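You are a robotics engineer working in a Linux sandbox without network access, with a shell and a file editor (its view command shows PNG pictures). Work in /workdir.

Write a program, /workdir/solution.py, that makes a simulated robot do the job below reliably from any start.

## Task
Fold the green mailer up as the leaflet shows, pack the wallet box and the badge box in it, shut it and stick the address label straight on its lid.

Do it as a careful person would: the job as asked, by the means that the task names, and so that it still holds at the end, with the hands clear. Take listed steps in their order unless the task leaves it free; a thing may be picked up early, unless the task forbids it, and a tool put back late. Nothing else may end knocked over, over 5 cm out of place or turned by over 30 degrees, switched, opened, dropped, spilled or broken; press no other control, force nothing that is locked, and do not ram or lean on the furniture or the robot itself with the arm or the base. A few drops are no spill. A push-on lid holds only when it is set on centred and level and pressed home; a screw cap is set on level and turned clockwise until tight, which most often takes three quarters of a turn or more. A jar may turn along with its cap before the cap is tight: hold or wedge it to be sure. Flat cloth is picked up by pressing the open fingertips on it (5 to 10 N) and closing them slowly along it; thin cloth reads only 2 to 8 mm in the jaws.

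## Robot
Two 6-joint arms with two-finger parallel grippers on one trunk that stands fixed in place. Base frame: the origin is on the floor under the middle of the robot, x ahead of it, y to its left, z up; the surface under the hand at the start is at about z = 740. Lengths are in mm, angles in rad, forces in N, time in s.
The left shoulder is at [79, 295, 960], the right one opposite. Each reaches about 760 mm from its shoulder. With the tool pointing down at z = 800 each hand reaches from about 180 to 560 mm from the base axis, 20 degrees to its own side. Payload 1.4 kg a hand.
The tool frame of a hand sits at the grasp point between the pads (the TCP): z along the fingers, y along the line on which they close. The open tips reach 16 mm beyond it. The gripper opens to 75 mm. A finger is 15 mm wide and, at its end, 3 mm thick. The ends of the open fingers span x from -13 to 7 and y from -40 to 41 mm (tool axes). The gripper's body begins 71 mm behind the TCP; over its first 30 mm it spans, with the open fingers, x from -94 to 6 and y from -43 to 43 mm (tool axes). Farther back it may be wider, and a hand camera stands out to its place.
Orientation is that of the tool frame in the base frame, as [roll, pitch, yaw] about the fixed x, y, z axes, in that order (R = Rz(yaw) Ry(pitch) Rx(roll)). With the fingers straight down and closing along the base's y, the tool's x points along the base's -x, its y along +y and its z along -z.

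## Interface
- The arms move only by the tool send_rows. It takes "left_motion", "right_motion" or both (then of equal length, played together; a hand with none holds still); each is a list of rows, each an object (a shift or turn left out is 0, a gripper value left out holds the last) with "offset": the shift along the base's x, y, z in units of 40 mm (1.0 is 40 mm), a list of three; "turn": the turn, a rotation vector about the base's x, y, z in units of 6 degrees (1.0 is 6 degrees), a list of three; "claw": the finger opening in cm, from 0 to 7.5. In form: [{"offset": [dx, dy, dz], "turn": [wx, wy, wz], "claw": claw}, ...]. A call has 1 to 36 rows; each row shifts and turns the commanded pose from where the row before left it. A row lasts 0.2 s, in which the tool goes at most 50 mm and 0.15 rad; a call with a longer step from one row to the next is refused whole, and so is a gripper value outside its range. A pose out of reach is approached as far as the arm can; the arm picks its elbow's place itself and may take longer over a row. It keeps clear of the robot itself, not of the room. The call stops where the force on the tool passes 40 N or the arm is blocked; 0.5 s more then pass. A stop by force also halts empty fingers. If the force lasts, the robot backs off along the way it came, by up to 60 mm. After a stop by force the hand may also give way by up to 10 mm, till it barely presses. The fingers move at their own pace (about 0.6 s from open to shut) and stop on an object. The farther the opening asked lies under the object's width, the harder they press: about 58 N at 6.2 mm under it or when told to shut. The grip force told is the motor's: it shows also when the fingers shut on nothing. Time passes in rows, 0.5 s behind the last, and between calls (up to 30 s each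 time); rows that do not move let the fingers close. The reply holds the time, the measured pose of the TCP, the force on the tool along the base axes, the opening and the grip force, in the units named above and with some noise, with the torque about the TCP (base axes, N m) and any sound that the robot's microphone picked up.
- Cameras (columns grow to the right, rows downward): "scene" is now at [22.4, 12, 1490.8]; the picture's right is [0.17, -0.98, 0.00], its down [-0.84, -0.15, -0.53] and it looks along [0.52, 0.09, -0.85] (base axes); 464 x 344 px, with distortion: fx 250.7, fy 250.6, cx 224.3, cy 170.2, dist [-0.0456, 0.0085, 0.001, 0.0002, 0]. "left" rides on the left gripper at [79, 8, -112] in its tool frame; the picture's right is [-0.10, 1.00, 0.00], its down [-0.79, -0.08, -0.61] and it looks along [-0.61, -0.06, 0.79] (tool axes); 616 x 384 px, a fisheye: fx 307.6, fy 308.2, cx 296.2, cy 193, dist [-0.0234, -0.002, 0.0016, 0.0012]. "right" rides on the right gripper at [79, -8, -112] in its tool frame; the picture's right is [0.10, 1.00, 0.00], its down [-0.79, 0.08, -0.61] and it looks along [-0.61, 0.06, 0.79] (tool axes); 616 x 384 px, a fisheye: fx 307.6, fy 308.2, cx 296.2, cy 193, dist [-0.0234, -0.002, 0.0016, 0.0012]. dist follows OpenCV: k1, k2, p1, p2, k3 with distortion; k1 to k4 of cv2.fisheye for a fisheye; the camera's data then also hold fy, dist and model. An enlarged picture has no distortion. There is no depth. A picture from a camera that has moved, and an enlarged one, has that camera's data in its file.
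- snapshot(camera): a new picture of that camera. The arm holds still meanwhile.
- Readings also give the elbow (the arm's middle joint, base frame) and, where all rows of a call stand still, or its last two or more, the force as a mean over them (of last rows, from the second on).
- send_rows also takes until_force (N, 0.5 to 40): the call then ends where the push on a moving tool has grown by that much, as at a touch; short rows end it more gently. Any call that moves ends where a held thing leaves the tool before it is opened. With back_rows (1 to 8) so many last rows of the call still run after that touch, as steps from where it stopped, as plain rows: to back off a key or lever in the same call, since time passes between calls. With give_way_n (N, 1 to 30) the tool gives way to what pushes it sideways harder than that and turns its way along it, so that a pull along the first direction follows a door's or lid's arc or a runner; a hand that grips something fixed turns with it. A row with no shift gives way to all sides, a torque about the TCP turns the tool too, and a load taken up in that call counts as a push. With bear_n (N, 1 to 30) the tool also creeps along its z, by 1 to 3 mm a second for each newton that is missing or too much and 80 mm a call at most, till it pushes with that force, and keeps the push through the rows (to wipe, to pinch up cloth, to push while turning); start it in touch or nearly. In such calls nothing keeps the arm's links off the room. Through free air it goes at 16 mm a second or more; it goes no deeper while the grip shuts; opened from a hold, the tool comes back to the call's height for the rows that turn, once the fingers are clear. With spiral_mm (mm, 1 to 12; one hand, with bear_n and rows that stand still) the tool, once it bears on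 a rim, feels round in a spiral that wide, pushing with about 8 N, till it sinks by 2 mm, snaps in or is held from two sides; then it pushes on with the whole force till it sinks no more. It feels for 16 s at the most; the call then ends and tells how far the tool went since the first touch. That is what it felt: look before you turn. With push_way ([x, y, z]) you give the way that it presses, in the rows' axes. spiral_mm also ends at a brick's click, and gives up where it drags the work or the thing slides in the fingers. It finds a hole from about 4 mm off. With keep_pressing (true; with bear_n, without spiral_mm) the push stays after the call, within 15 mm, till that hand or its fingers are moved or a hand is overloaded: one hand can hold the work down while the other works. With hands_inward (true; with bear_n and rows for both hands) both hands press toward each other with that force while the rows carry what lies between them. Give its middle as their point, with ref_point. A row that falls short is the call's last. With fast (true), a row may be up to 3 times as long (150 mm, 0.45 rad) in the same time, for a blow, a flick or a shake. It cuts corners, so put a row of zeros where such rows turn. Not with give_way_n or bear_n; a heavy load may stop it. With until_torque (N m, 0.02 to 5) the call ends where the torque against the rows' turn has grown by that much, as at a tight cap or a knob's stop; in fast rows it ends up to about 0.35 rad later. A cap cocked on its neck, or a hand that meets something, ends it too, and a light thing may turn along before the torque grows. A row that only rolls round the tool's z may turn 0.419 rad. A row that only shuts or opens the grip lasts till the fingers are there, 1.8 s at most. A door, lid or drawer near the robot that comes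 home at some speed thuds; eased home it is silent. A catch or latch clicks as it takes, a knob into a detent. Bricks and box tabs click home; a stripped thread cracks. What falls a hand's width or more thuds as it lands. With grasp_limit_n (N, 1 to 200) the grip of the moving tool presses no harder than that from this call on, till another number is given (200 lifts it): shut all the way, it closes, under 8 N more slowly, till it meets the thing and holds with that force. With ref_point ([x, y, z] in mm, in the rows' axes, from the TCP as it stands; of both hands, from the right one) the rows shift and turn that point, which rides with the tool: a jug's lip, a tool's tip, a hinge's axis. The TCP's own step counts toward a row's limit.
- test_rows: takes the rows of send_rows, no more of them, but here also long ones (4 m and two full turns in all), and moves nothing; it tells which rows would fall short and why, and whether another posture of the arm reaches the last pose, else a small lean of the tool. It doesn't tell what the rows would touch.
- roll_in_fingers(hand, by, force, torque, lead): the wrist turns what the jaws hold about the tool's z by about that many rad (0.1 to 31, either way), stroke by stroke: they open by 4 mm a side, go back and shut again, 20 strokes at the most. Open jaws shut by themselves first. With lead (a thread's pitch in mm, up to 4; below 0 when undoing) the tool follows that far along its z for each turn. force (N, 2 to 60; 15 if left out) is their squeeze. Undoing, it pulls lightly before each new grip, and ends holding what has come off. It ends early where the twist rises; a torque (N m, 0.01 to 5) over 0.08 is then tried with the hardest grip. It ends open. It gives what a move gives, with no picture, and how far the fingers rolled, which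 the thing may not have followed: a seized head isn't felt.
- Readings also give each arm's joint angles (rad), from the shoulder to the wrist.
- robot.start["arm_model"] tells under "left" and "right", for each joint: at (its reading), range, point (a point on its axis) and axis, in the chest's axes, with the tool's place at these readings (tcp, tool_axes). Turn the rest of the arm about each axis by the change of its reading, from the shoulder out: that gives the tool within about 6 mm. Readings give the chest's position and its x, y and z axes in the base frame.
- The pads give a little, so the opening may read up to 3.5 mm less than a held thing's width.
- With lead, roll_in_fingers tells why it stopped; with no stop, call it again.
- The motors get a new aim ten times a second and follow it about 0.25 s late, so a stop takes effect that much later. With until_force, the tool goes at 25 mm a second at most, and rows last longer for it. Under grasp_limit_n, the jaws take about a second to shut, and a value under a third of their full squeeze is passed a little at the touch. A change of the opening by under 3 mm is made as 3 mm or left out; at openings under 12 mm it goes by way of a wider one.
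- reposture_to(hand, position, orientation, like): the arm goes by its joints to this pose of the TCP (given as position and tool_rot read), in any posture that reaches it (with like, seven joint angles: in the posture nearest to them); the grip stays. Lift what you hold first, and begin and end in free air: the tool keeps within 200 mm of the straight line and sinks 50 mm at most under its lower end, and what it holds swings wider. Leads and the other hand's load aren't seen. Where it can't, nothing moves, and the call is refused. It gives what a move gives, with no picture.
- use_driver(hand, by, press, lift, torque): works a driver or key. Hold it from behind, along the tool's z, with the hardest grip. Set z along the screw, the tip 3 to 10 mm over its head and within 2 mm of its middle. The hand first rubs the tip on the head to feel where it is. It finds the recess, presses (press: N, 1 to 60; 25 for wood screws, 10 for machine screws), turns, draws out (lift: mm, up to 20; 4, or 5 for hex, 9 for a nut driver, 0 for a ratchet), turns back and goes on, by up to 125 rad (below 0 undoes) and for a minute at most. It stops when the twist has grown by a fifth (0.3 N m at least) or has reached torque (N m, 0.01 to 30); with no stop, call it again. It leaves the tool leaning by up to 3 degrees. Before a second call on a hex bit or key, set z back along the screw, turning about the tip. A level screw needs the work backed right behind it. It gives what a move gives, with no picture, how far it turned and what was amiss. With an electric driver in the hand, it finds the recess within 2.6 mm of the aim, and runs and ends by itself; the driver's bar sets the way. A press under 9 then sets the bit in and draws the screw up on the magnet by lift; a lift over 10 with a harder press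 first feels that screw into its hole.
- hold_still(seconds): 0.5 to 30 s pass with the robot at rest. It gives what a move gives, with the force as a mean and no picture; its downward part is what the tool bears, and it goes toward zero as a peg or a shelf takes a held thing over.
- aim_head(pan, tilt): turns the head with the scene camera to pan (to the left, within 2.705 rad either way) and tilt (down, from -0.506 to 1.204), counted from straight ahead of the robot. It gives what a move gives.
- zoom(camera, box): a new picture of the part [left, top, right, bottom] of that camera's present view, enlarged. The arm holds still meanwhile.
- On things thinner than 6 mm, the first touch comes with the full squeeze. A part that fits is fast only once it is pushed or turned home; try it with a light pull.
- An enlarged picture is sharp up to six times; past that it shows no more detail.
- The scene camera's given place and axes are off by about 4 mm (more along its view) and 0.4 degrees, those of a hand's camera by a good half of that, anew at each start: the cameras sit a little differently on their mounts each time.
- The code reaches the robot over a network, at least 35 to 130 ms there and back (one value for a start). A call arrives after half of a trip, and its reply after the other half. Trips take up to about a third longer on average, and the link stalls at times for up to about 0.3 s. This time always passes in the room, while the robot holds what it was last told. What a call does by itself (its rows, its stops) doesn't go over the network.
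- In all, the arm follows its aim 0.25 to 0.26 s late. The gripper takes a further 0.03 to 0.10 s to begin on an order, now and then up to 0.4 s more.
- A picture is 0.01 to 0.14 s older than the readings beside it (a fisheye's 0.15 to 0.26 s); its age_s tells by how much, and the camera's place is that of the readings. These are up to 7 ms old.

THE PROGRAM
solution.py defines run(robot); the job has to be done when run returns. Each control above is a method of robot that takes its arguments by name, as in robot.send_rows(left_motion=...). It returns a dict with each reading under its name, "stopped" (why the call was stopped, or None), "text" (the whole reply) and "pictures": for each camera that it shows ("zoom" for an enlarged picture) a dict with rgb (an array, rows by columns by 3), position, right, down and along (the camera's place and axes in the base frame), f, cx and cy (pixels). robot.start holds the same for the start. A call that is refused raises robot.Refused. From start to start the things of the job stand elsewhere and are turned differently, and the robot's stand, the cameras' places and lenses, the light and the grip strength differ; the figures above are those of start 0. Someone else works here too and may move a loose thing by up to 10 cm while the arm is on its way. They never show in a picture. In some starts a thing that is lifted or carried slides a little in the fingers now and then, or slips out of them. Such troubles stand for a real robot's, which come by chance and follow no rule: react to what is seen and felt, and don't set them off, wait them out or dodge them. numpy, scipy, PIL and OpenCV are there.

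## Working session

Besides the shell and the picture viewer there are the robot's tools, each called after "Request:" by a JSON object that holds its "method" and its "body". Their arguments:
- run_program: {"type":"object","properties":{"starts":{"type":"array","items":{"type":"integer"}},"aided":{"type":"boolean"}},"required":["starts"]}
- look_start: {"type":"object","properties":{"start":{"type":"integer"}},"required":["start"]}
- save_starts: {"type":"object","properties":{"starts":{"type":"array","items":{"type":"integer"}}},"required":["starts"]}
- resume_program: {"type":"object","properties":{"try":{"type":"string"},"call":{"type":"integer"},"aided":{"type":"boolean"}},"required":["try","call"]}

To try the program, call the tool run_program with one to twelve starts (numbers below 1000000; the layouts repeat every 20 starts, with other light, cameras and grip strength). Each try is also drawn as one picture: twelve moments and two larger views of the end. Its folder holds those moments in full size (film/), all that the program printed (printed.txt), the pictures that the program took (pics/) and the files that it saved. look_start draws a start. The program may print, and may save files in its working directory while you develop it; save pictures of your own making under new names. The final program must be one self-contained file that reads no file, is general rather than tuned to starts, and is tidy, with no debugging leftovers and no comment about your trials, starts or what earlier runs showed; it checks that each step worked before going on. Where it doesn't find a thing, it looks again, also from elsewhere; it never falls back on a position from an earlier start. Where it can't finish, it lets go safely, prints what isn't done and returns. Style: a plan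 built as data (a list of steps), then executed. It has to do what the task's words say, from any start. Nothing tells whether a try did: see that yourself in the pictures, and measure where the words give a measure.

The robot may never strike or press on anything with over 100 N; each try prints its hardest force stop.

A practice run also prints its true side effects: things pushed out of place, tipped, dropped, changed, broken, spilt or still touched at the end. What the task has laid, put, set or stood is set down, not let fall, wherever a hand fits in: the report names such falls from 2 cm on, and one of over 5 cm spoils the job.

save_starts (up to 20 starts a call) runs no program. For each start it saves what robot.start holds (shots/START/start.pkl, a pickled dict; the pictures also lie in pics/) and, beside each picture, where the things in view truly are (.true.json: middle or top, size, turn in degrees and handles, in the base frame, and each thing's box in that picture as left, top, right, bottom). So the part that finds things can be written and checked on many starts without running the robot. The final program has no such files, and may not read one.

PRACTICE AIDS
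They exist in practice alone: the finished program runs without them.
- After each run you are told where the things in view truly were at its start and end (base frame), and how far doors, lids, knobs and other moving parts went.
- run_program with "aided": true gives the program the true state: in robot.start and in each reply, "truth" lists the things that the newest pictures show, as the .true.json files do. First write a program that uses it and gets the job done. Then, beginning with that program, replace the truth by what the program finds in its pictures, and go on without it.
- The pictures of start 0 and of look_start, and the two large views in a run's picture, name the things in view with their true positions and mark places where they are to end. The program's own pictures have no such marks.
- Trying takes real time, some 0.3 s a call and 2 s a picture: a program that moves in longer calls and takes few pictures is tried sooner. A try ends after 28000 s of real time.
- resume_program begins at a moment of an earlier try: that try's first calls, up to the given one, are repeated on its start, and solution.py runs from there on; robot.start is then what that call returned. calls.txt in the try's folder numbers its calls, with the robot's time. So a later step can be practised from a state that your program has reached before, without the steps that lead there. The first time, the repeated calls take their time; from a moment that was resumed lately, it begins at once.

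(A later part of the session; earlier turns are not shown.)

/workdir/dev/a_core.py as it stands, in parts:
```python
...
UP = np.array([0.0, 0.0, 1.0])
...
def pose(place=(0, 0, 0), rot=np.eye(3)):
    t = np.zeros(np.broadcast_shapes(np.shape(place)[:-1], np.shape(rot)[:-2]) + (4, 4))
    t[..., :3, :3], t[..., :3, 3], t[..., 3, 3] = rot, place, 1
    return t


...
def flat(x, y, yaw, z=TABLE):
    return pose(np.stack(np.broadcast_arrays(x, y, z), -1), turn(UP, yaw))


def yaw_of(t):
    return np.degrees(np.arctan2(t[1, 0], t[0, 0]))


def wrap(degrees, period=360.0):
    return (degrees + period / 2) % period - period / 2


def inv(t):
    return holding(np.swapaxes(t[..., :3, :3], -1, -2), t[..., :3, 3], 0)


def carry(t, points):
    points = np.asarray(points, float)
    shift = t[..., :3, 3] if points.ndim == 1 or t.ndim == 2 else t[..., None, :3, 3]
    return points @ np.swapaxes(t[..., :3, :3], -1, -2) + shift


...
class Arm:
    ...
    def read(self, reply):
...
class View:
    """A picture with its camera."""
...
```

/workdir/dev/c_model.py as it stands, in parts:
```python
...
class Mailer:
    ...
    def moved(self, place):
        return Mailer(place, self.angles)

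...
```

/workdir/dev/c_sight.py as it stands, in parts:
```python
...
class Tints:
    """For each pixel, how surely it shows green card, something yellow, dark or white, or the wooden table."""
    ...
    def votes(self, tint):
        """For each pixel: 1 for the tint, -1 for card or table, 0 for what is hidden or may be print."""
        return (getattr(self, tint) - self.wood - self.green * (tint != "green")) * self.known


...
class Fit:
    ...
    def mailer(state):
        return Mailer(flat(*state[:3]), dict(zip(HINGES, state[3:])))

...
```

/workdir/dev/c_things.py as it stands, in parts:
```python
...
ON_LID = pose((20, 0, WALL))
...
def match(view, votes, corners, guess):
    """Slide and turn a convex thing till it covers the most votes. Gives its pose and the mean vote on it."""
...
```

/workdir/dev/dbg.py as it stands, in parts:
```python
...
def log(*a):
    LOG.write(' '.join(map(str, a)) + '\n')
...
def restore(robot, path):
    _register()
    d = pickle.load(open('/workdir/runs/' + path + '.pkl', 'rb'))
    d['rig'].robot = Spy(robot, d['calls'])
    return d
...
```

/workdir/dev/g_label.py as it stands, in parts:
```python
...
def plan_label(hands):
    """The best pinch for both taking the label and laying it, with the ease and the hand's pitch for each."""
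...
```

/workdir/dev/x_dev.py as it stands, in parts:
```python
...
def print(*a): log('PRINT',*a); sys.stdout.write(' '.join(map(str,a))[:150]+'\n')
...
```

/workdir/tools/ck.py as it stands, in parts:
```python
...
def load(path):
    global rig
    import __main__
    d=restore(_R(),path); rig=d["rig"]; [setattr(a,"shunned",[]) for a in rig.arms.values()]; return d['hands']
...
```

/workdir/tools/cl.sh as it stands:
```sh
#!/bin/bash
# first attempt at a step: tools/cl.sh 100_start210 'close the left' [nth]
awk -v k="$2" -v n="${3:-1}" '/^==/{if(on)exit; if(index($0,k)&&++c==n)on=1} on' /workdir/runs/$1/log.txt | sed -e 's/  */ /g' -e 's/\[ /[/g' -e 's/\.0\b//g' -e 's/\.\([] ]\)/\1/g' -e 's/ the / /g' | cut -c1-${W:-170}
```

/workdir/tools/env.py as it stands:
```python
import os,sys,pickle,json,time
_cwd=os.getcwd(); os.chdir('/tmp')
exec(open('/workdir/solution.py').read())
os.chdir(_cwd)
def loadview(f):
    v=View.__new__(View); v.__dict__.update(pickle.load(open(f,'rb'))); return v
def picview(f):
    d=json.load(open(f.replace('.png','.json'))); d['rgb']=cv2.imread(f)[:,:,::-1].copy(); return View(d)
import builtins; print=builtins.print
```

```bash
cd /workdir; for s in 602 605 606 607 608 611; do echo "-- $s"; grep -hE '  AIM|  IN address' runs/112_start$s/log.txt | cut -c1-170; done; tools/cl.sh 112_start611 'lay the label' 1 | cut -c1-150 | tail -22;  tools/cl.sh 112_start611 'smooth the label' 1 | cut -c1-150 | tail -12
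```

```text
-- 602
  AIM 621 left fit 0.034 share 0.73 seen [28.4 -8.1 86. ] 22.0 true [16.6 -7.9 98. ] 0.0 33 0 M [448.0, 48.0, 741.0] -77.0 [447.1  55.8] -76.9
  AIM 624 left fit 0.038 share 0.84 seen [10.1  2.8 63. ] 5.4 true [ 8.7  2.1 71. ] 1.0 9 0 M [448.0, 48.0, 741.0] -77.0 [446.7  55.6] -77.2
  AIM 628 left fit 0.037 share 0.82 seen [10.1  3.7 63. ] 7.0 true [ 9.5  2.7 71. ] 0.0 10 0 M [448.0, 39.0, 741.0] -82.0 [447.   46.4] -82.9
  AIM 633 left fit 0.036 share 0.81 seen [18.  -4.6 63. ] -1.0 true [17.6 -4.2 70. ] -4.0 9 0 M [450.0, 39.0, 741.0] -83.0 [448.8  46.8] -83.5
  AIM 635 left fit 0.036 share 0.79 seen [21.3  2.9 63. ] 2.5 true [20.2  0.5 71. ] -4.0 10 0 M [450.0, 39.0, 741.0] -83.0 [448.8  46.9] -83.6
  IN address label [20.  -1.1 61. ] -4.0 3 [799.0, 804.0]
  IN address label [20.1 -1.2 61. ] -4.0 3 [799.0, 804.0]
-- 605
  AIM 612 left fit 0.035 share 0.8 seen [14.9 -0.1 86. ] 2.5 true [16. -1. 87.] 6.0 36 0 M [409.0, 101.0, 741.0] -83.0 [407.9 103.5] -83.1
  AIM 617 left fit 0.035 share 0.87 seen [15.   2.6 63. ] 1.6 true [15.3  1.1 67. ] 1.0 5 0 M [409.0, 101.0, 741.0] -83.0 [408.  103.5] -83.0
  AIM 621 left fit 0.023 share 0.86 seen [17.4  1.8 63. ] 1.9 true [16.2  1.6 70. ] 1.0 2 0 M [407.0, 98.0, 741.0] -85.0 [406.5 101. ] -84.5
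  AIM 624 left fit 0.022 share 0.87 seen [17.6  2.4 63. ] 2.5 true [16.1  1.2 71. ] 1.0 3 0 M [406.0, 96.0, 741.0] -87.0 [404.4  99.1] -86.4
  AIM 629 left fit 0.022 share 0.86 seen [17.8  2.6 63. ] 2.5 true [17.   0.7 71. ] 1.0 4 0 M [406.0, 95.0, 741.0] -89.0 [404.4  98.1] -88.7
  IN address label [17.  1. 61.] 1.0 3 [799.0, 802.0]
  IN address label [18.1  0.8 60. ] 0.0 3 [798.0, 802.0]
-- 606
  AIM 541 scene fit 0.001 share 0.3 seen [ 16.4 -21.   86. ] -4.1 true [20.2 -9.9 86. ] -2.0 26 0 M [435.0, -67.0, 741.0] -96.0 [425.8 -68. ] -96.0
  AIM 545 scene fit 0.001 share 0.5 seen [23.  18.4 63. ] -2.9 true [24.6 14.7 71. ] -2.0 10 0 M [435.0, -67.0, 741.0] -96.0 [425.6 -67.8] -96.2
  AIM 550 scene fit 0.001 share 0.57 seen [18.5 -0.2 63. ] 1.6 true [20.4 -2.9 72. ] 1.0 12 0 M [435.0, -67.0, 741.0] -96.0 [425.9 -67.8] -96.0
  AIM 555 scene fit 0.001 share 0.54 seen [21.3 -0.4 63. ] -1.6 true [23.4 -2.6 70. ] -1.0 10 0 M [435.0, -67.0, 741.0] -96.0 [425.9 -67.9] -96.0
  AIM 560 scene fit 0.001 share 0.56 seen [20.5  0.1 63. ] 1.6 true [21.3 -1.8 73. ] 1.0 13 0 M [435.0, -67.0, 741.0] -96.0 [426.  -67.9] -96.0
  IN address label [22.4 -2.7 60. ] 0.0 3 [798.0, 802.0]
  IN address label [22.3 -3.5 60. ] 0.0 3 [798.0, 802.0]
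-- 607
  AIM 536 left fit 0.025 share 0.76 seen [29.   0.6 86. ] 1.3 true [28.   0.5 95. ] 4.0 32 0 M [389.0, 6.0, 741.0] -91.0 [392.1   2.8] -90.7
  AIM 540 left fit 0.028 share 0.82 seen [13.5  0.9 63. ] 4.1 true [12.  -0.8 72. ] 5.0 24 0 M [389.0, 6.0, 741.0] -91.0 [391.8   2.8] -91.0
  AIM 545 left fit 0.026 share 0.82 seen [19.9  4.  63. ] -0.3 true [18.   2.3 74. ] 0.0 23 0 M [389.0, 6.0, 741.0] -91.0 [391.9   2.9] -90.9
  AIM 550 left fit 0.023 share 0.82 seen [20.5 -1.  63. ] 1.3 true [19.  -2.7 72. ] 1.0 24 0 M [389.0, 6.0, 741.0] -91.0 [391.7   2.9] -90.9
  AIM 555 left fit 0.024 share 0.82 seen [20.  -1.2 63. ] -0.3 true [18.  -2.7 73. ] 0.0 23 0 M [389.0, 6.0, 741.0] -91.0 [391.6   2.9] -91.0
  IN address label [19.1 -3.7 60. ] -3.0 3 [798.0, 802.0]
  IN address label [18.5 -3.3 60. ] -3.0 3 [797.0, 802.0]
-- 608
  AIM 541 left fit 0.022 share 0.9 seen [28.4 -1.2 86. ] 1.3 true [26.7 -0.5 96. ] 1.0 31 0 M [367.0, 26.0, 741.0] -76.0 [368.4  25.3] -76.6
  AIM 545 left fit 0.03 share 0.9 seen [13.9  3.3 63. ] 2.2 true [11.6  1.2 72. ] 2.0 24 0 M [367.0, 26.0, 741.0] -76.0 [368.7  25.6] -76.1
  AIM 550 left fit 0.027 share 0.9 seen [21.  -0.2 63. ] 0.3 true [18.4 -0.5 71. ] 0.0 23 0 M [367.0, 26.0, 741.0] -76.0 [368.8  25.6] -76.4
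  IN address label [18.2 -1.4 60. ] -3.0 3 [798.0, 802.0]
  IN address label [18.6 -2.4 60. ] -3.0 3 [798.0, 802.0]
  IN address label [18.9 -1.8 60. ] -3.0 3 [798.0, 802.0]
-- 611
  AIM 514 scene fit 0.002 share 0.05 seen [ 40.6 -19.4  86. ] 12.7 true [17.9 -7.3 92. ] -5.0 34 0 M [403.0, 1.0, 741.0] -89.0 [406.2  -1.7] -88.9
  AIM 516 scene fit 0.001 share 0.2 seen [16.3  0.8 63. ] -12.4 true [22.  -2.4 71. ] -5.0 13 0 M [403.0, 1.0, 741.0] -89.0 [406.1  -1.8] -88.9
  AIM 521 scene fit 0.007 share 0.58 seen [20.5  1.2 63. ] 5.1 true [23.  -2.4 73. ] 8.0 14 0 M [404.0, 0.0, 741.0] -89.0 [407.4  -2.9] -88.2
  AIM 526 scene fit 0.001 share 0.39 seen [20.2 -1.3 63. ] -0.3 true [23.9 -4.4 71. ] 3.0 13 0 M [404.0, 0.0, 741.0] -89.0 [407.5  -3.5] -88.3
  IN address label [20.9 -6.4 61. ] 7.0 3 [798.0, 804.0]
  IN address label [20.7 -6.2 60. ] 7.0 3 [797.0, 804.0]
511 aim_l r 9,-29,111 m4,1,-2 f0,0,0 w0 LFE=89 LIW=85 LLW=95 LWT=94
512 settl r 14,-29,108 m-1,1,2 f0,0,0 w0 
513 settl r 13,-29,109 m0,0,0 f0,0,0 w0 
 AIM 514 scene fit 0.002 share 0.05 seen [40.6 -19.4 86 ] 12.7 true [17.9 -7.3 92 ] -5 34 0 M [403, 1, 741] -89 [406.2 -1.7] -88.9
515 aim_l r 12,-26,72 m0,0,0 f0,1,-1 w0 
 AIM 516 scene fit 0.001 share 0.2 seen [16.3 0.8 63 ] -12.4 true [22 -2.4 71 ] -5 13 0 M [403, 1, 741] -89 [406.1 -1.8] -88.9
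517 aim_l r 23,-28,68 m-2,1,4 f0,0,0 w0 BW=91 M=[404,0,741]-89 RBE=89
518 settl r 20,-27,70 m1,0,2 f0,-1,0 w0 LFE=89
519 settl r 20,-26,74 m1,-1,-2 f0,-1,0 w0 
520 settl r 21,-26,75 m0,-1,-3 f0,-1,0 w0 
 AIM 521 scene fit 0.007 share 0.58 seen [20.5 1.2 63 ] 5.1 true [23 -2.4 73 ] 8 14 0 M [404, 0, 741] -89 [407.4 -2.9] -88.2
522 aim_l r 15,-29,74 m1,0,-2 f1,-1,0 w0 
523 settl r 17,-30,71 m0,1,1 f0,0,0 w0 
524 settl r 16,-29,69 m0,0,3 f0,0,0 w0 
525 settl r 17,-29,71 m-1,-1,1 f0,0,0 w0 
 AIM 526 scene fit 0.001 share 0.39 seen [20.2 -1.3 63 ] -0.3 true [23.9 -4.4 71 ] 3 13 0 M [404, 0, 741] -89 [407.5 -3.5] -88.3
528 lay_l r 17,-28,71 m-1,-1,-4 f0,0,0 w0 RBE=89
528 lay_l l 19,15,81 m1,2,1 f0,0,-1 w30 
529 bear l 18,14,64 m2,3,-1 f1,0,-9 w30 
530 lay_l r 6,-53,96 m-1,-2,0 f-1,-1,1 w8 
SEEN [411 -2] -88 [404, 0, 741] -89 fit 2,1,7,1,33,33
 IN address label [20.9 -6.4 61 ] 7 3 [798, 804]
545 follo r 63,9,57 m-4,-6,5 f-1,0,-3 w0 
546 follo l -52,48,57 m-4,-11,4 f-1,-1,-4 w1 
546 follo r 63,8,57 m-3,-5,5 f-1,-1,-2 w0 
SEEN [470 -14] -106 [464, -13, 741] -106 fit 34,35
 need smooth label 1.04
555 bear l -54,-4,58 m-1,4,3 f0,0,-10 w50 BW=91 FW=89 LBE=89 M=[464,-13,741]-106
568 smoot r 33,-16,68 m0,0,4 f1,-2,2 w0 M=[464,-13,741]-107 RFE=89 RIW=84
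570 clear l -55,-3,101 m1,0,2 f0,0,1 w50 BW=91 FW=89
SEEN [470 -15] -104 [464, -13, 741] -107 fit 36,33
LID [470 -15] -104 [464, -13, 741] -107 fit 22,22,22
 IN address label [20.7 -6.2 60 ] 7 3 [797, 804]
PRINT DONE
```

```bash
cd /workdir; cat > tools/lab.py <<'E'
# rematch the label's aim views with a bent outline
import sys
_b=sys.argv[1:]; sys.argv=[0,'']
exec(open('/workdir/tools/dry2.py').read())
import glob,pickle,re
class _R:
    start=st; calls=0; Refused=Exception
def bent(pinch,pitch,height,soft=1.0):
    outline=np.array([(x,y,0) for x in(-30,30) for y in np.linspace(-42.5,42.5,5)])
    u=(outline-pinch.point)@pinch.along; p=np.radians(pitch*soft); up=np.minimum(u,height/np.sin(p))
    return outline+np.outer(up*(np.cos(p)-1),pinch.along)+np.outer(height-up*np.sin(p),UP)
for run in _b:
  for d in sorted(glob.glob(f'/workdir/runs/{run}_start*')):
    t=open(d+'/log.txt').read(); A=re.findall(r'  AIM (\d+) (\w+) .*?seen \[(.*?)\] (\S+) true \[(.*?)\] (\S+) (\d+) \d+ M .*?\] \S+ \[(.*?)\] (\S+)',t); I=re.findall(r'IN address label \[(.*?)\] (\S+)',t)
    if not A or not I: continue
    c=re.findall(r'== (\d+) lay the label',t)[-1]
    h=restore(_R(),d.split('runs/')[1]+f'/{int(c):03d}')['hands']; 
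    a=A[0]; h.mailer=h.mailer.moved(flat(*map(float,a[7].split()),float(a[8])))
    sc,pinch,pick,lay=plan_label(h); out=[]
    for a in A[-2:]:
        D=pickle.load(open(f'{d}/{int(a[0]):03d}aim.view','rb')); v=View.__new__(View); v.__dict__.update(D)
        P=flat(*map(float,a[7].split()),float(a[8])); votes=Tints(v).votes('white'); r=[]
        for soft in (1,.7):
            seen,share=match(v,votes,bent(pinch,lay,11,soft),P@ON_LID); r.append(f'{wrap(yaw_of(seen)-yaw_of(P),180):.1f} s{share:.2f} {carry(inv(P),seen[:3,3])[:2].round()}')
        out.append(f'old {a[3]} new {r} true {a[5]} t{a[6]}')
    e=carry(inv(P@ON_LID),v.pose[:3,3]).round()
    print(d[-3:],a[1],e,'slant',pinch.slant,'pitch',lay,'FINAL',I[-1][1],I[-1][0],'\n    ',out[-1],flush=True)
E
cd /tmp; timeout 560 python3 /workdir/tools/lab.py 111 112 2>&1 | tail -32
```

```text
500 left [ -38. -103.  232.] slant 60 pitch 28 FINAL -2.0 11.8 -6.3 60.  
     old -0.6 new ['-1.9 s0.75 [10.  1.]', '-1.0 s0.73 [11.  1.]'] true -1.0 t23
501 left [-40. -99. 232.] slant 60 pitch 28 FINAL -2.0  7.6 -2.8 60.  
     old 0.0 new ['0.3 s0.79 [ 6. -1.]', '0.3 s0.77 [ 7. -1.]'] true 0.0 t22
511 left [-127.  -19.  222.] slant -15 pitch 28 FINAL -5.0  9.8 -4.5 60.  
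     old -0.6 new ['-6.4 s0.80 [11.  1.]', '-5.7 s0.79 [11.  1.]'] true -4.0 t7
513 scene [-118. -308.  690.] slant 75 pitch 28 FINAL -2.0 10.6 -3.1 60.  
     old -0.3 new ['-1.6 s0.92 [10. -3.]', '-1.0 s0.91 [10. -3.]'] true -1.0 t8
514 scene [-164. -379.  683.] slant 30 pitch 28 FINAL -1.0 11.4 -3.9 60.  
     old -0.3 new ['0.6 s0.78 [10.  4.]', '0.3 s0.76 [11.  3.]'] true 2.0 t17
516 left [-71. -79. 229.] slant 75 pitch 28 FINAL 0.0 11.2  0.6 60.  
     old 0.3 new ['-0.3 s0.93 [ 9. -2.]', '0.0 s0.91 [10. -2.]'] true 1.0 t7
518 left [-111.  -66.  224.] slant 75 pitch 28 FINAL -1.0 11.1  0.8 60.  
     old 0.6 new ['0.3 s0.90 [ 9. -1.]', '0.3 s0.89 [10. -1.]'] true 0.0 t10
602 left [-151.  -17.  203.] slant 15 pitch 28 FINAL -4.0 20.1 -1.2 61.  
     old 2.5 new ['-2.2 s0.75 [20.  3.]', '-3.2 s0.77 [20.  3.]'] true -4.0 t10
605 left [-104.  -23.  232.] slant 75 pitch 28 FINAL 0.0 18.1  0.8 60.  
     old 2.5 new ['2.2 s0.77 [16.  3.]', '2.5 s0.76 [17.  3.]'] true 1.0 t4
606 scene [ -47. -416.  687.] slant -15 pitch 20 FINAL 0.0 22.3 -3.5 60.  
     old 1.6 new ['1.3 s0.65 [21.  3.]', '1.0 s0.64 [20.  3.]'] true 1.0 t13
607 left [-104.  -14.  230.] slant 60 pitch 28 FINAL -3.0 18.5 -3.3 60.  
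     old -0.3 new ['-0.3 s0.81 [18.  0.]', '-0.3 s0.80 [19. -0.]'] true 0.0 t23
608 left [-108.   13.  232.] slant 60 pitch 28 FINAL -3.0 18.9 -1.8 60.  
     old 0.3 new ['0.3 s0.88 [19.  1.]', '0.3 s0.87 [20.  1.]'] true 0.0 t23
611 scene [ -32. -374.  688.] slant -30 pitch 28 FINAL 7.0 20.7 -6.2 60.  
     old -0.3 new ['-1.3 s0.46 [21.  2.]', '-0.3 s0.45 [21.  1.]'] true 3.0 t13
```

```bash
cd /workdir; wc -l dev/*.py; cat dev/f_pack.py
```

```text
   498 dev/a_core.py
   378 dev/a_core_v1.py
   155 dev/b_blank.py
   201 dev/c_model.py
   150 dev/c_sight.py
    88 dev/c_things.py
    42 dev/cal_dev.py
   215 dev/d_hands.py
   243 dev/d_look.py
    50 dev/dbg.py
    24 dev/e1.py
    33 dev/e10.py
    37 dev/e11.py
    14 dev/e12.py
    40 dev/e13.py
    29 dev/e14.py
     7 dev/e15.py
     8 dev/e16.py
    25 dev/e17.py
     9 dev/e18.py
    20 dev/e19.py
    34 dev/e2.py
    13 dev/e20.py
    17 dev/e21.py
     8 dev/e22.py
     3 dev/e23.py
    25 dev/e24.py
    12 dev/e25.py
    11 dev/e26.py
    25 dev/e27.py
    19 dev/e28.py
    11 dev/e29.py
    27 dev/e3.py
     5 dev/e30.py
    10 dev/e31.py
     7 dev/e32.py
     5 dev/e33.py
    15 dev/e34.py
    16 dev/e35.py
    19 dev/e36.py
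    22 dev/e37.py
    23 dev/e38.py
    51 dev/e4.py
     1 dev/e40.py
    42 dev/e41.py
    51 dev/e42.py
    38 dev/e43.py
    50 dev/e44.py
    30 dev/e5.py
    36 dev/e6.py
    34 dev/e7.py
    25 dev/e8.py
    24 dev/e9.py
   378 dev/e_fold.py
   149 dev/e_move.py
   244 dev/f_pack.py
   129 dev/g_label.py
   129 dev/h_plan.py
    29 dev/kin0.py
    55 dev/lib0.py
    66 dev/old_bear.py
    13 dev/old_clamp.py
   128 dev/x_dev.py
    27 dev/x_help.py
  4322 total


# ---------------------------------------------------------------- packing

def box_routes(start, stops, goal, tilt=0):
    """Poses of a box on its way through some stops to a goal, where it is tilted, for each way round that it can turn."""
    places = np.array([start[:3, 3], *stops, goal[:3, 3]])
    lengths = np.linalg.norm(np.diff(places, axis=0), axis=1)
    places = np.vstack([places[:1]] + [np.linspace(a, b, int(length / 45) + 2)[1:]
                                       for a, b, length in zip(places, places[1:], lengths)])
    gone = np.r_[0, np.linalg.norm(np.diff(places[:, :2], axis=0), axis=1).cumsum()]
    shares = np.minimum(gone / max(gone[-1] - 150, gone[-1] / 2, 1), 1)
    least = wrap(yaw_of(goal) - yaw_of(start), 180)
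    return [pose(places, turn(goal[:3, 0], shares * tilt) @ turn(UP, yaw_of(start) + shares * by))
            for by in (least, least - 180 * np.sign(least))]


def plan_carry(hands, name, routes):
    """The ease of the best grasp and route for a box, and the tool's poses along it."""
    width = GOODS[name][1]
    rots = np.concatenate([turn((0, 1, 0), face * np.arange(-30, 51, 10)) @ pointing(face=(face, 0, 0)) for face in (1, -1)])
    grasps = hand_on(rots, (0, 0, 5) + 6 * rots[:, :, 2] * (1, 1, 0))
    options = []
    for route in routes:
        paths = route @ grasps[:, None]
        scores = hands.rate("left", np.concatenate([raised(paths[:, :1], 30), paths], 1),
                            [75, 75] + [width + 4] * (len(route) - 1), touched=(name, "front wall", "back wall", "lid"))
        merits = np.minimum(scores, 0.8) - 0.2 * rots[:, 2, 2] - 0.01 * len(options)
        options.append((merits.max(), scores[merits.argmax()], paths[merits.argmax()]))
    return max(options, key=lambda option: option[0])[1:]


def carry_box(hands, name, path):
    """Take a box across its width, carry it low and set it down. If it meets something, put it back."""
    rig, arm, width = hands.rig, hands.arms["left"], GOODS[name][1]

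    def check_grip():
        if abs(arm.width - width) > 5:
            raise Trouble(f"the {name} isn't between the fingers")

    grasp = come_over(hands, name, raised(path[0], 30), 75) @ path[0]
    rig.move({"left": [raised(grasp, 22)]}, step=8)
    rig.settle("left", 3, 2)
    rig.move({"left": [grasp, Mark(grasp, 0, rows=7)]}, step=10, grasp_limit_n=16)
    try:
        check_grip()
        rig.move({"left": list(path[1:-2])}, step=16)
        rig.settle("left", 2, 2)
        check_grip()
        rig.move({"left": [path[-2], Mark(path[-1], force=-1.5 * UP)]}, step=8)
    except Trouble:
        if abs(arm.width - width) < 5:
            gone = np.linalg.norm(path[:, :3, 3] - arm.tool()[:3, 3], axis=1).argmin()
            rig.move({"left": [*path[:gone][::-1], path[0], Mark(path[0], 75, rows=5), raised(path[0], 30)]}, step=12)
        raise
    rig.move({"left": [Mark(path[-1], width + 8, rows=4), raised(path[-1], 20), path[-3]]}, step=8)


def pack(hands, name):
    """Lay a box in the middle of the mailer, on top of what is there."""
    m, start = hands.mailer, hands.things[name].frame
    stops = [start[:3, 3] + 28 * UP] + [m.at("base", *p) for p in ((-215, -20, 32), (-160, -20, 76), (0, -8, 76), (0, 5, 48))]
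    score, path = plan_carry(hands, name, box_routes(start, stops, m.place @ pose((0, 13, hands.floor + 7)), 13))
    hands.need(score, f"pack the {name}")
    carry_box(hands, name, path)


# ---------------------------------------------------------------- shutting

def pinch_lid(hands, side, shapes, other):
    """Hold the upright lid by reaching over its flat wing."""
    way = WAY[side]
    fingers = turn(UP, way * np.arange(-10, 61, 10)) @ (-way, 0, 0)
    grasps = np.concatenate([hand((way * 59, y, CARD / 2), fingers, face * np.cross(fingers, UP))
                             for face in (1, -1) for y in (145, 160, 172)])
    paths = np.stack([shapes[0].frames["lid"] @ grasps @ pose((0, 0, -d)) for d in (95, 45, 0, 0)], 1)
    scores = hands.rate(side, paths, [36, 36, 36, 3], shapes[:1] * 3 + [shapes[-4]], ("lid", f"{side} wing"), other)
    hands.need(scores.max(), "hold the lid")
    outside, _, grasp, _ = paths[scores.argmax()]
    hands.travel(side, outside, 36)
    hands.rig.move({side: [grasp, Mark(grasp, 0, rows=5), Mark(grasp, force=-6 * UP, rows=4)]}, step=12, grasp_limit_n=50)
    return [Mark(grasp, rows=3), Mark(grasp, 36, rows=4), outside]


# The front fingertip's way round the crease of a wing or the flap: outward and forward of the crease, the opening,
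# the fold's angle and the push for each 100 mm of crease.
# The flap is folded less far, as it is its spring against the front wall that keeps the lid shut.
TAB_IN = [(38, 10, 10, 20, 2.6), (35, 20, 14, 37, 3), (27, 29, 28, 55, 2.8), (14, 35, 42, 73, 2.2), (0, 36, 46, 93, 2)]
WING_HOME = [(-20, 33, 43, 123, 1.8), (-38, 31, 39, 140, 1.5), (-38, 18, 21, 158, 0), (-38, 65, 72, 100, 0), (30, 65, 72, 92, 0)]
FLAP_HOME = [(-14, 35, 45, 113, 1.8), (-16, 34, 42, 116, 1), (-16, 65, 72, 90, 0), (45, 65, 72, 70, 0)]


def fold_tab(hands, side, tab):
    """Funnel a wing or the flap between the jaws, one finger behind the lid, and squeeze it toward the lid."""
    m, rig, holder = hands.mailer.folded({"lid": min(hands.mailer.angles["lid"], 6)}), hands.rig, OTHER[side]
    _, _, at, out = PANELS[tab]
    start, along, length = m.angles[tab], np.cross(out, UP), 1.5 if tab == "flap" else 0.9
    first = [(*(turn(UP, start) @ (r, -off, 0))[:2], 10, start, 0) for r, off in ((60, 30), (38, 14))]
    moments = np.array(first + [moment for moment in TAB_IN if moment[3] > start + 8]
                       + (FLAP_HOME if tab == "flap" else WING_HOME))
    shapes, widths = [m.folded({tab: angle}) for angle in moments[:, 3]], moments[:, 2]
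    # A wing is pushed near the lid's own crease, and a little farther than its own way, as the lid gives.
    shift = (WAY[side] * 15, 0, 0) if tab == "flap" else (0, -8, 0) + np.outer(4 * (moments[:, 3] < 80), UP)
    places = carry(m.frames["lid"], at + shift + moments[:, :2] @ (out, UP))
    fingers = turn(UP, np.arange(-45, 46, 7.5)) @ -out
    rots = m.frames["lid"][:3, :3] @ np.concatenate([turn(along, slant) @ pointing(fingers, face * np.cross(fingers, UP))
                                                     for slant in (0, -12, 12) for face in (1, -1)])
    forward = rots[:, None, :, 1] * np.sign(rots[:, None, :, 1] @ m.way(UP, "lid"))[..., None]
    paths = holding(rots[:, None], TIP, places - forward * widths[:, None] / 2)
    scores = hands.rate(side, paths, widths, shapes, (tab, "lid"))
    best = (np.minimum(scores, 1.1) - np.linspace(0, 0.15, len(scores))).argmax()
    hands.need(scores[best], f"fold the {tab}")
    filled = filling(hands.arms[side], paths[best], 45)
    hands.draw_back(side)
    if tab == "flap":
        leave = pinch_lid(hands, holder, shapes, filled)
    else:
        hold, room = hands.find_hold(holder, [(0, 2), (-20, 2), (20, 2)], shapes, filled)
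        hands.need(room, "hold the mailer down")
        hands.press(holder, hold, 11)
        leave = [Mark(hold.tool, rows=2), raised(hold.tool, 25)]
    marks = [Mark(tool, width, shape.way(UP, tab) * push * length, gradual=True)
             for tool, width, shape, push in zip(paths[best], widths, shapes, moments[:, 4])]
    hands.travel(side, marks[0].tool, widths[0])
    rig.follow({side: marks[1:-3]}, most=7 if tab == "flap" else 4, slips=2, grasp_limit_n=15)
    rig.move({side: [marks[-3]._replace(rows=4)]}, slips=2)
    rig.wait(12)
    rig.move({side: [marks[-2]._replace(rows=5), marks[-1]]}, step=10, slips=2)
    hands.mailer = shapes[-1]
    hands.draw_back(side)
    rig.move({holder: leave}, step=15)


def side_holds(mailer, side, outward=80):
    """Poses in which the open fingertips stand on the top of a side wall, clear of the lid's way."""
    way = WAY[side]
    return np.array([holding(mailer.place[:3, :3] @ turn((0, 1, 0), way * lean) @ pointing(face=(-way, 0, 0)),
                             (7, 0, 16), mailer.at("base", way * outward, 0, WALL + 5 * np.tan(np.radians(lean))))
                     for lean in (15, 22, 30)])


# The jaws astride the lid's front edge: the angles of lid and flap, the hand's tilt, the opening, and the two pushes.
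LID_OVER = [(15, 75, 0, 75, 1.5, 0), (30, 75, 0, 75, 2, 0), (45, 75, 0, 75, 2.3, 0), (60, 75, -5, 75, 2.5, 0),
            (70, 75, -5, 75, 3, 0), (79, 70, -5, 75, 3, 0), (62, 75, -5, 75, 0, 0), (44, 75, -5, 75, 0, 0)]
LID_IN = [(45, 117, 11, 30, 1.5, 2.4), (52, 117, 17, 30, 2.4, 2.4), (58, 117, 23, 30, 2.6, 2.4),
          (63, 117, 28, 30, 2.6, 2.4), (69, 117, 32, 30, 2.6, 2.4),
          (74, 100, 14, 50, 2.6, 0), (80, 92, 5, 75, 3, 0), (87, 90, 3, 75, 3, 0)]


def plan_lid(hands, side, moments):
    m, way, holder = hands.mailer, WAY[side], OTHER[side]
    moments = np.array([(min(m.angles["lid"], 50), m.angles["flap"], 0, 75, 0, 0)] * 3 + moments)
    shapes, widths = [m.folded({"lid": lid, "flap": flap}) for lid, flap in moments[:, :2]], moments[:, 3]
    offs, lifts = np.r_[8, 8, 2, np.zeros(len(moments) - 3)], np.r_[50, np.zeros(len(moments) - 1)]
    paths, y = [], 180 + 0.35 * np.clip(72 - m.angles["flap"], 0, 15)
    for x in (0, 20):
        places = np.array([shape.at("lid", way * x, y, -off) + lift * UP for shape, off, lift in zip(shapes, offs, lifts)])
        for lean in range(0, 51, 10):
            for face in (1, -1):
                rots = m.place[:3, :3] @ turn((1, 0, 0), moments[:, 2]) @ turn((0, 1, 0), way * lean) @ pointing(face=(face, 0, 0))
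                back = rots[:, :, 1] * np.sign(rots[:, :, 1] @ m.way((0, 1, 0)))[:, None]
                paths.append(holding(rots, TIP, places - back * widths[:, None] / 2 - 5.5 * np.sin(np.radians(lean)) * rots[:, :, 2]))
    paths, holds, options = np.array(paths), side_holds(m, holder), []
    rooms = hands.rate(holder, np.stack([raised(holds, 25), holds, holds, holds], 1), 50, [m, *shapes[2::len(shapes) // 3][:3]],
                       (*closed_side(holder), f"{holder} wing", "lid"))
    for index, (hold, room) in enumerate(zip(holds, rooms)):
        scores = hands.rate(side, paths, widths, shapes, ("lid", "flap"), filling(hands.arms[holder], hold, 50))
        best = (np.minimum(scores, 1) - np.linspace(0, 0.1, len(scores))).argmax()
        options.append((min(scores[best], room, 0.9), -index, paths[best]))
    score, index, path = max(options, key=lambda option: option[:2])
    marks = [Mark(tool, width, on_lid * shape.way(UP, "lid") + on_flap * shape.way(UP, "flap"), gradual=True)
             for tool, shape, (_, _, _, width, on_lid, on_flap) in zip(path, shapes, moments)]
    return score, side, -index, marks


def astride_lid(hands, moments):
    """Hold the mailer by a side wall and set the other hand astride the lid's edge. Gives that hand and its marks."""
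    score, side, index, marks = max((plan_lid(hands, side, moments) for side in SIDES), key=lambda option: option[0])
    hands.need(score, "lower the lid")
    holder = OTHER[side]
    hands.draw_back(side)
    for outward in (78, 74, 71):
        hands.press(holder, Mark(side_holds(hands.mailer, holder, outward)[index], 50), 15)
        if hands.arms[holder].miss()[2] < 6:
            break
        hands.let_go(holder, 45)
    hands.travel(side, marks[0].tool, 75)
    hands.rig.settle(side, 2.5, 2)
    hands.rig.move({side: marks[1:3]}, step=10)
    return side, marks[3:]


def bend_lid(hands):
    """Bend the lid down with its flap outside the front wall, so that it comes to rest with the flap just above that."""
    m = hands.mailer
    side, marks = astride_lid(hands, [moment for moment in LID_OVER if moment[0] > min(m.angles["lid"] + 5, 43)])
    hands.rig.move({side: marks[:-2]}, step=8)
    jammed = hands.arms[side].miss()[2] < -12
    hands.rig.wait(0.5 if jammed else 10)
    hands.rig.move({side: [*marks[-2:], raised(marks[-1].tool, 50)]}, step=10)
    if jammed:
        hands.mailer = m.folded({wing: m.angles[wing] - 4 for wing in ("left wing", "right wing")})
        raise Trouble("a wing stands on its side wall")
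    hands.mailer = m.folded({"lid": 48, "left wing": 90, "right wing": 90})


def tuck_lid(hands):
    """Lower the lid with one fingertip while the other holds the flap in, so that it passes inside the front wall."""
    m, rig = hands.mailer, hands.rig
    lid, flap = np.clip(m.angles["lid"], 44, 52), min(m.angles["flap"], 75)
    side, marks = astride_lid(hands, [*np.linspace((lid, flap, 37 - 0.4 * flap, 75, 0, 0), LID_IN[0], 6), *LID_IN])
    arm = hands.arms[side]

    def on_lid(mark, closing=0):
        """The jaws close at their own pace, or stop on the wings: the hand keeps the back fingertip on the lid."""
        back = mark.tool[:3, 1] * np.sign(mark.tool[:3, 1] @ m.way((0, 1, 0)))
        return mark._replace(tool=pose(back * min(mark.claw + closing - arm.width, 0) / 2) @ mark.tool, gradual=False)

    for mark in marks[:7]:
        rig.move({side: [on_lid(mark, 4)._replace(rows=4)]}, slips=2, grasp_limit_n=14)
    rig.follow({side: map(on_lid, marks[7:-3])}, every_way=True, slips=2)
    if arm.miss()[2] < -9:
        raise Trouble("the lid doesn't come down")
    rig.move({side: [*marks[-3:], marks[-1]._replace(force=-14 * UP, rows=6)]}, step=6, slips=2)
    rig.wait(10)
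    hands.mailer = m.folded({"lid": 80, "flap": 95})


def press_lid(hands):
    """Press the lid home near its front edge, which wedges its flap behind the front wall."""
    m = hands.mailer
    shut = m.folded({"lid": 90, "flap": 90})
    rots = ROTATIONS[ROTATIONS[:, 2, 2] < -0.8]
    paths = np.stack([hand_on(rots, place) for place in (m.at("lid", 0, 185, 0) + 20 * UP, shut.at("lid", 0, 185, 0))], 1)
    merits = {side: np.minimum(hands.rate(side, paths, 0, [m, shut], ("lid", "flap")), 1) - 2 * rots[:, 2, 2] for side in SIDES}
    side = max(SIDES, key=lambda side: merits[side].max())
    above, down = paths[merits[side].argmax()]
    hands.need(merits[side].max() + 2 * down[2, 2], "press the lid home")
    force = min(22, strongest(hands.arms[side], down))
    hands.travel(side, above)
    hands.rig.move({side: [Mark(down, force=-2 * UP, rows=4), Mark(down, force=-force * UP, rows=4)]}, step=8)
    hands.rig.wait(10)
    hands.rig.move({side: [Mark(down, rows=10), Mark(raised(down, 10), rows=10), raised(down, 40)]}, step=8)
    hands.mailer, hands.floor = shut, WALL
```

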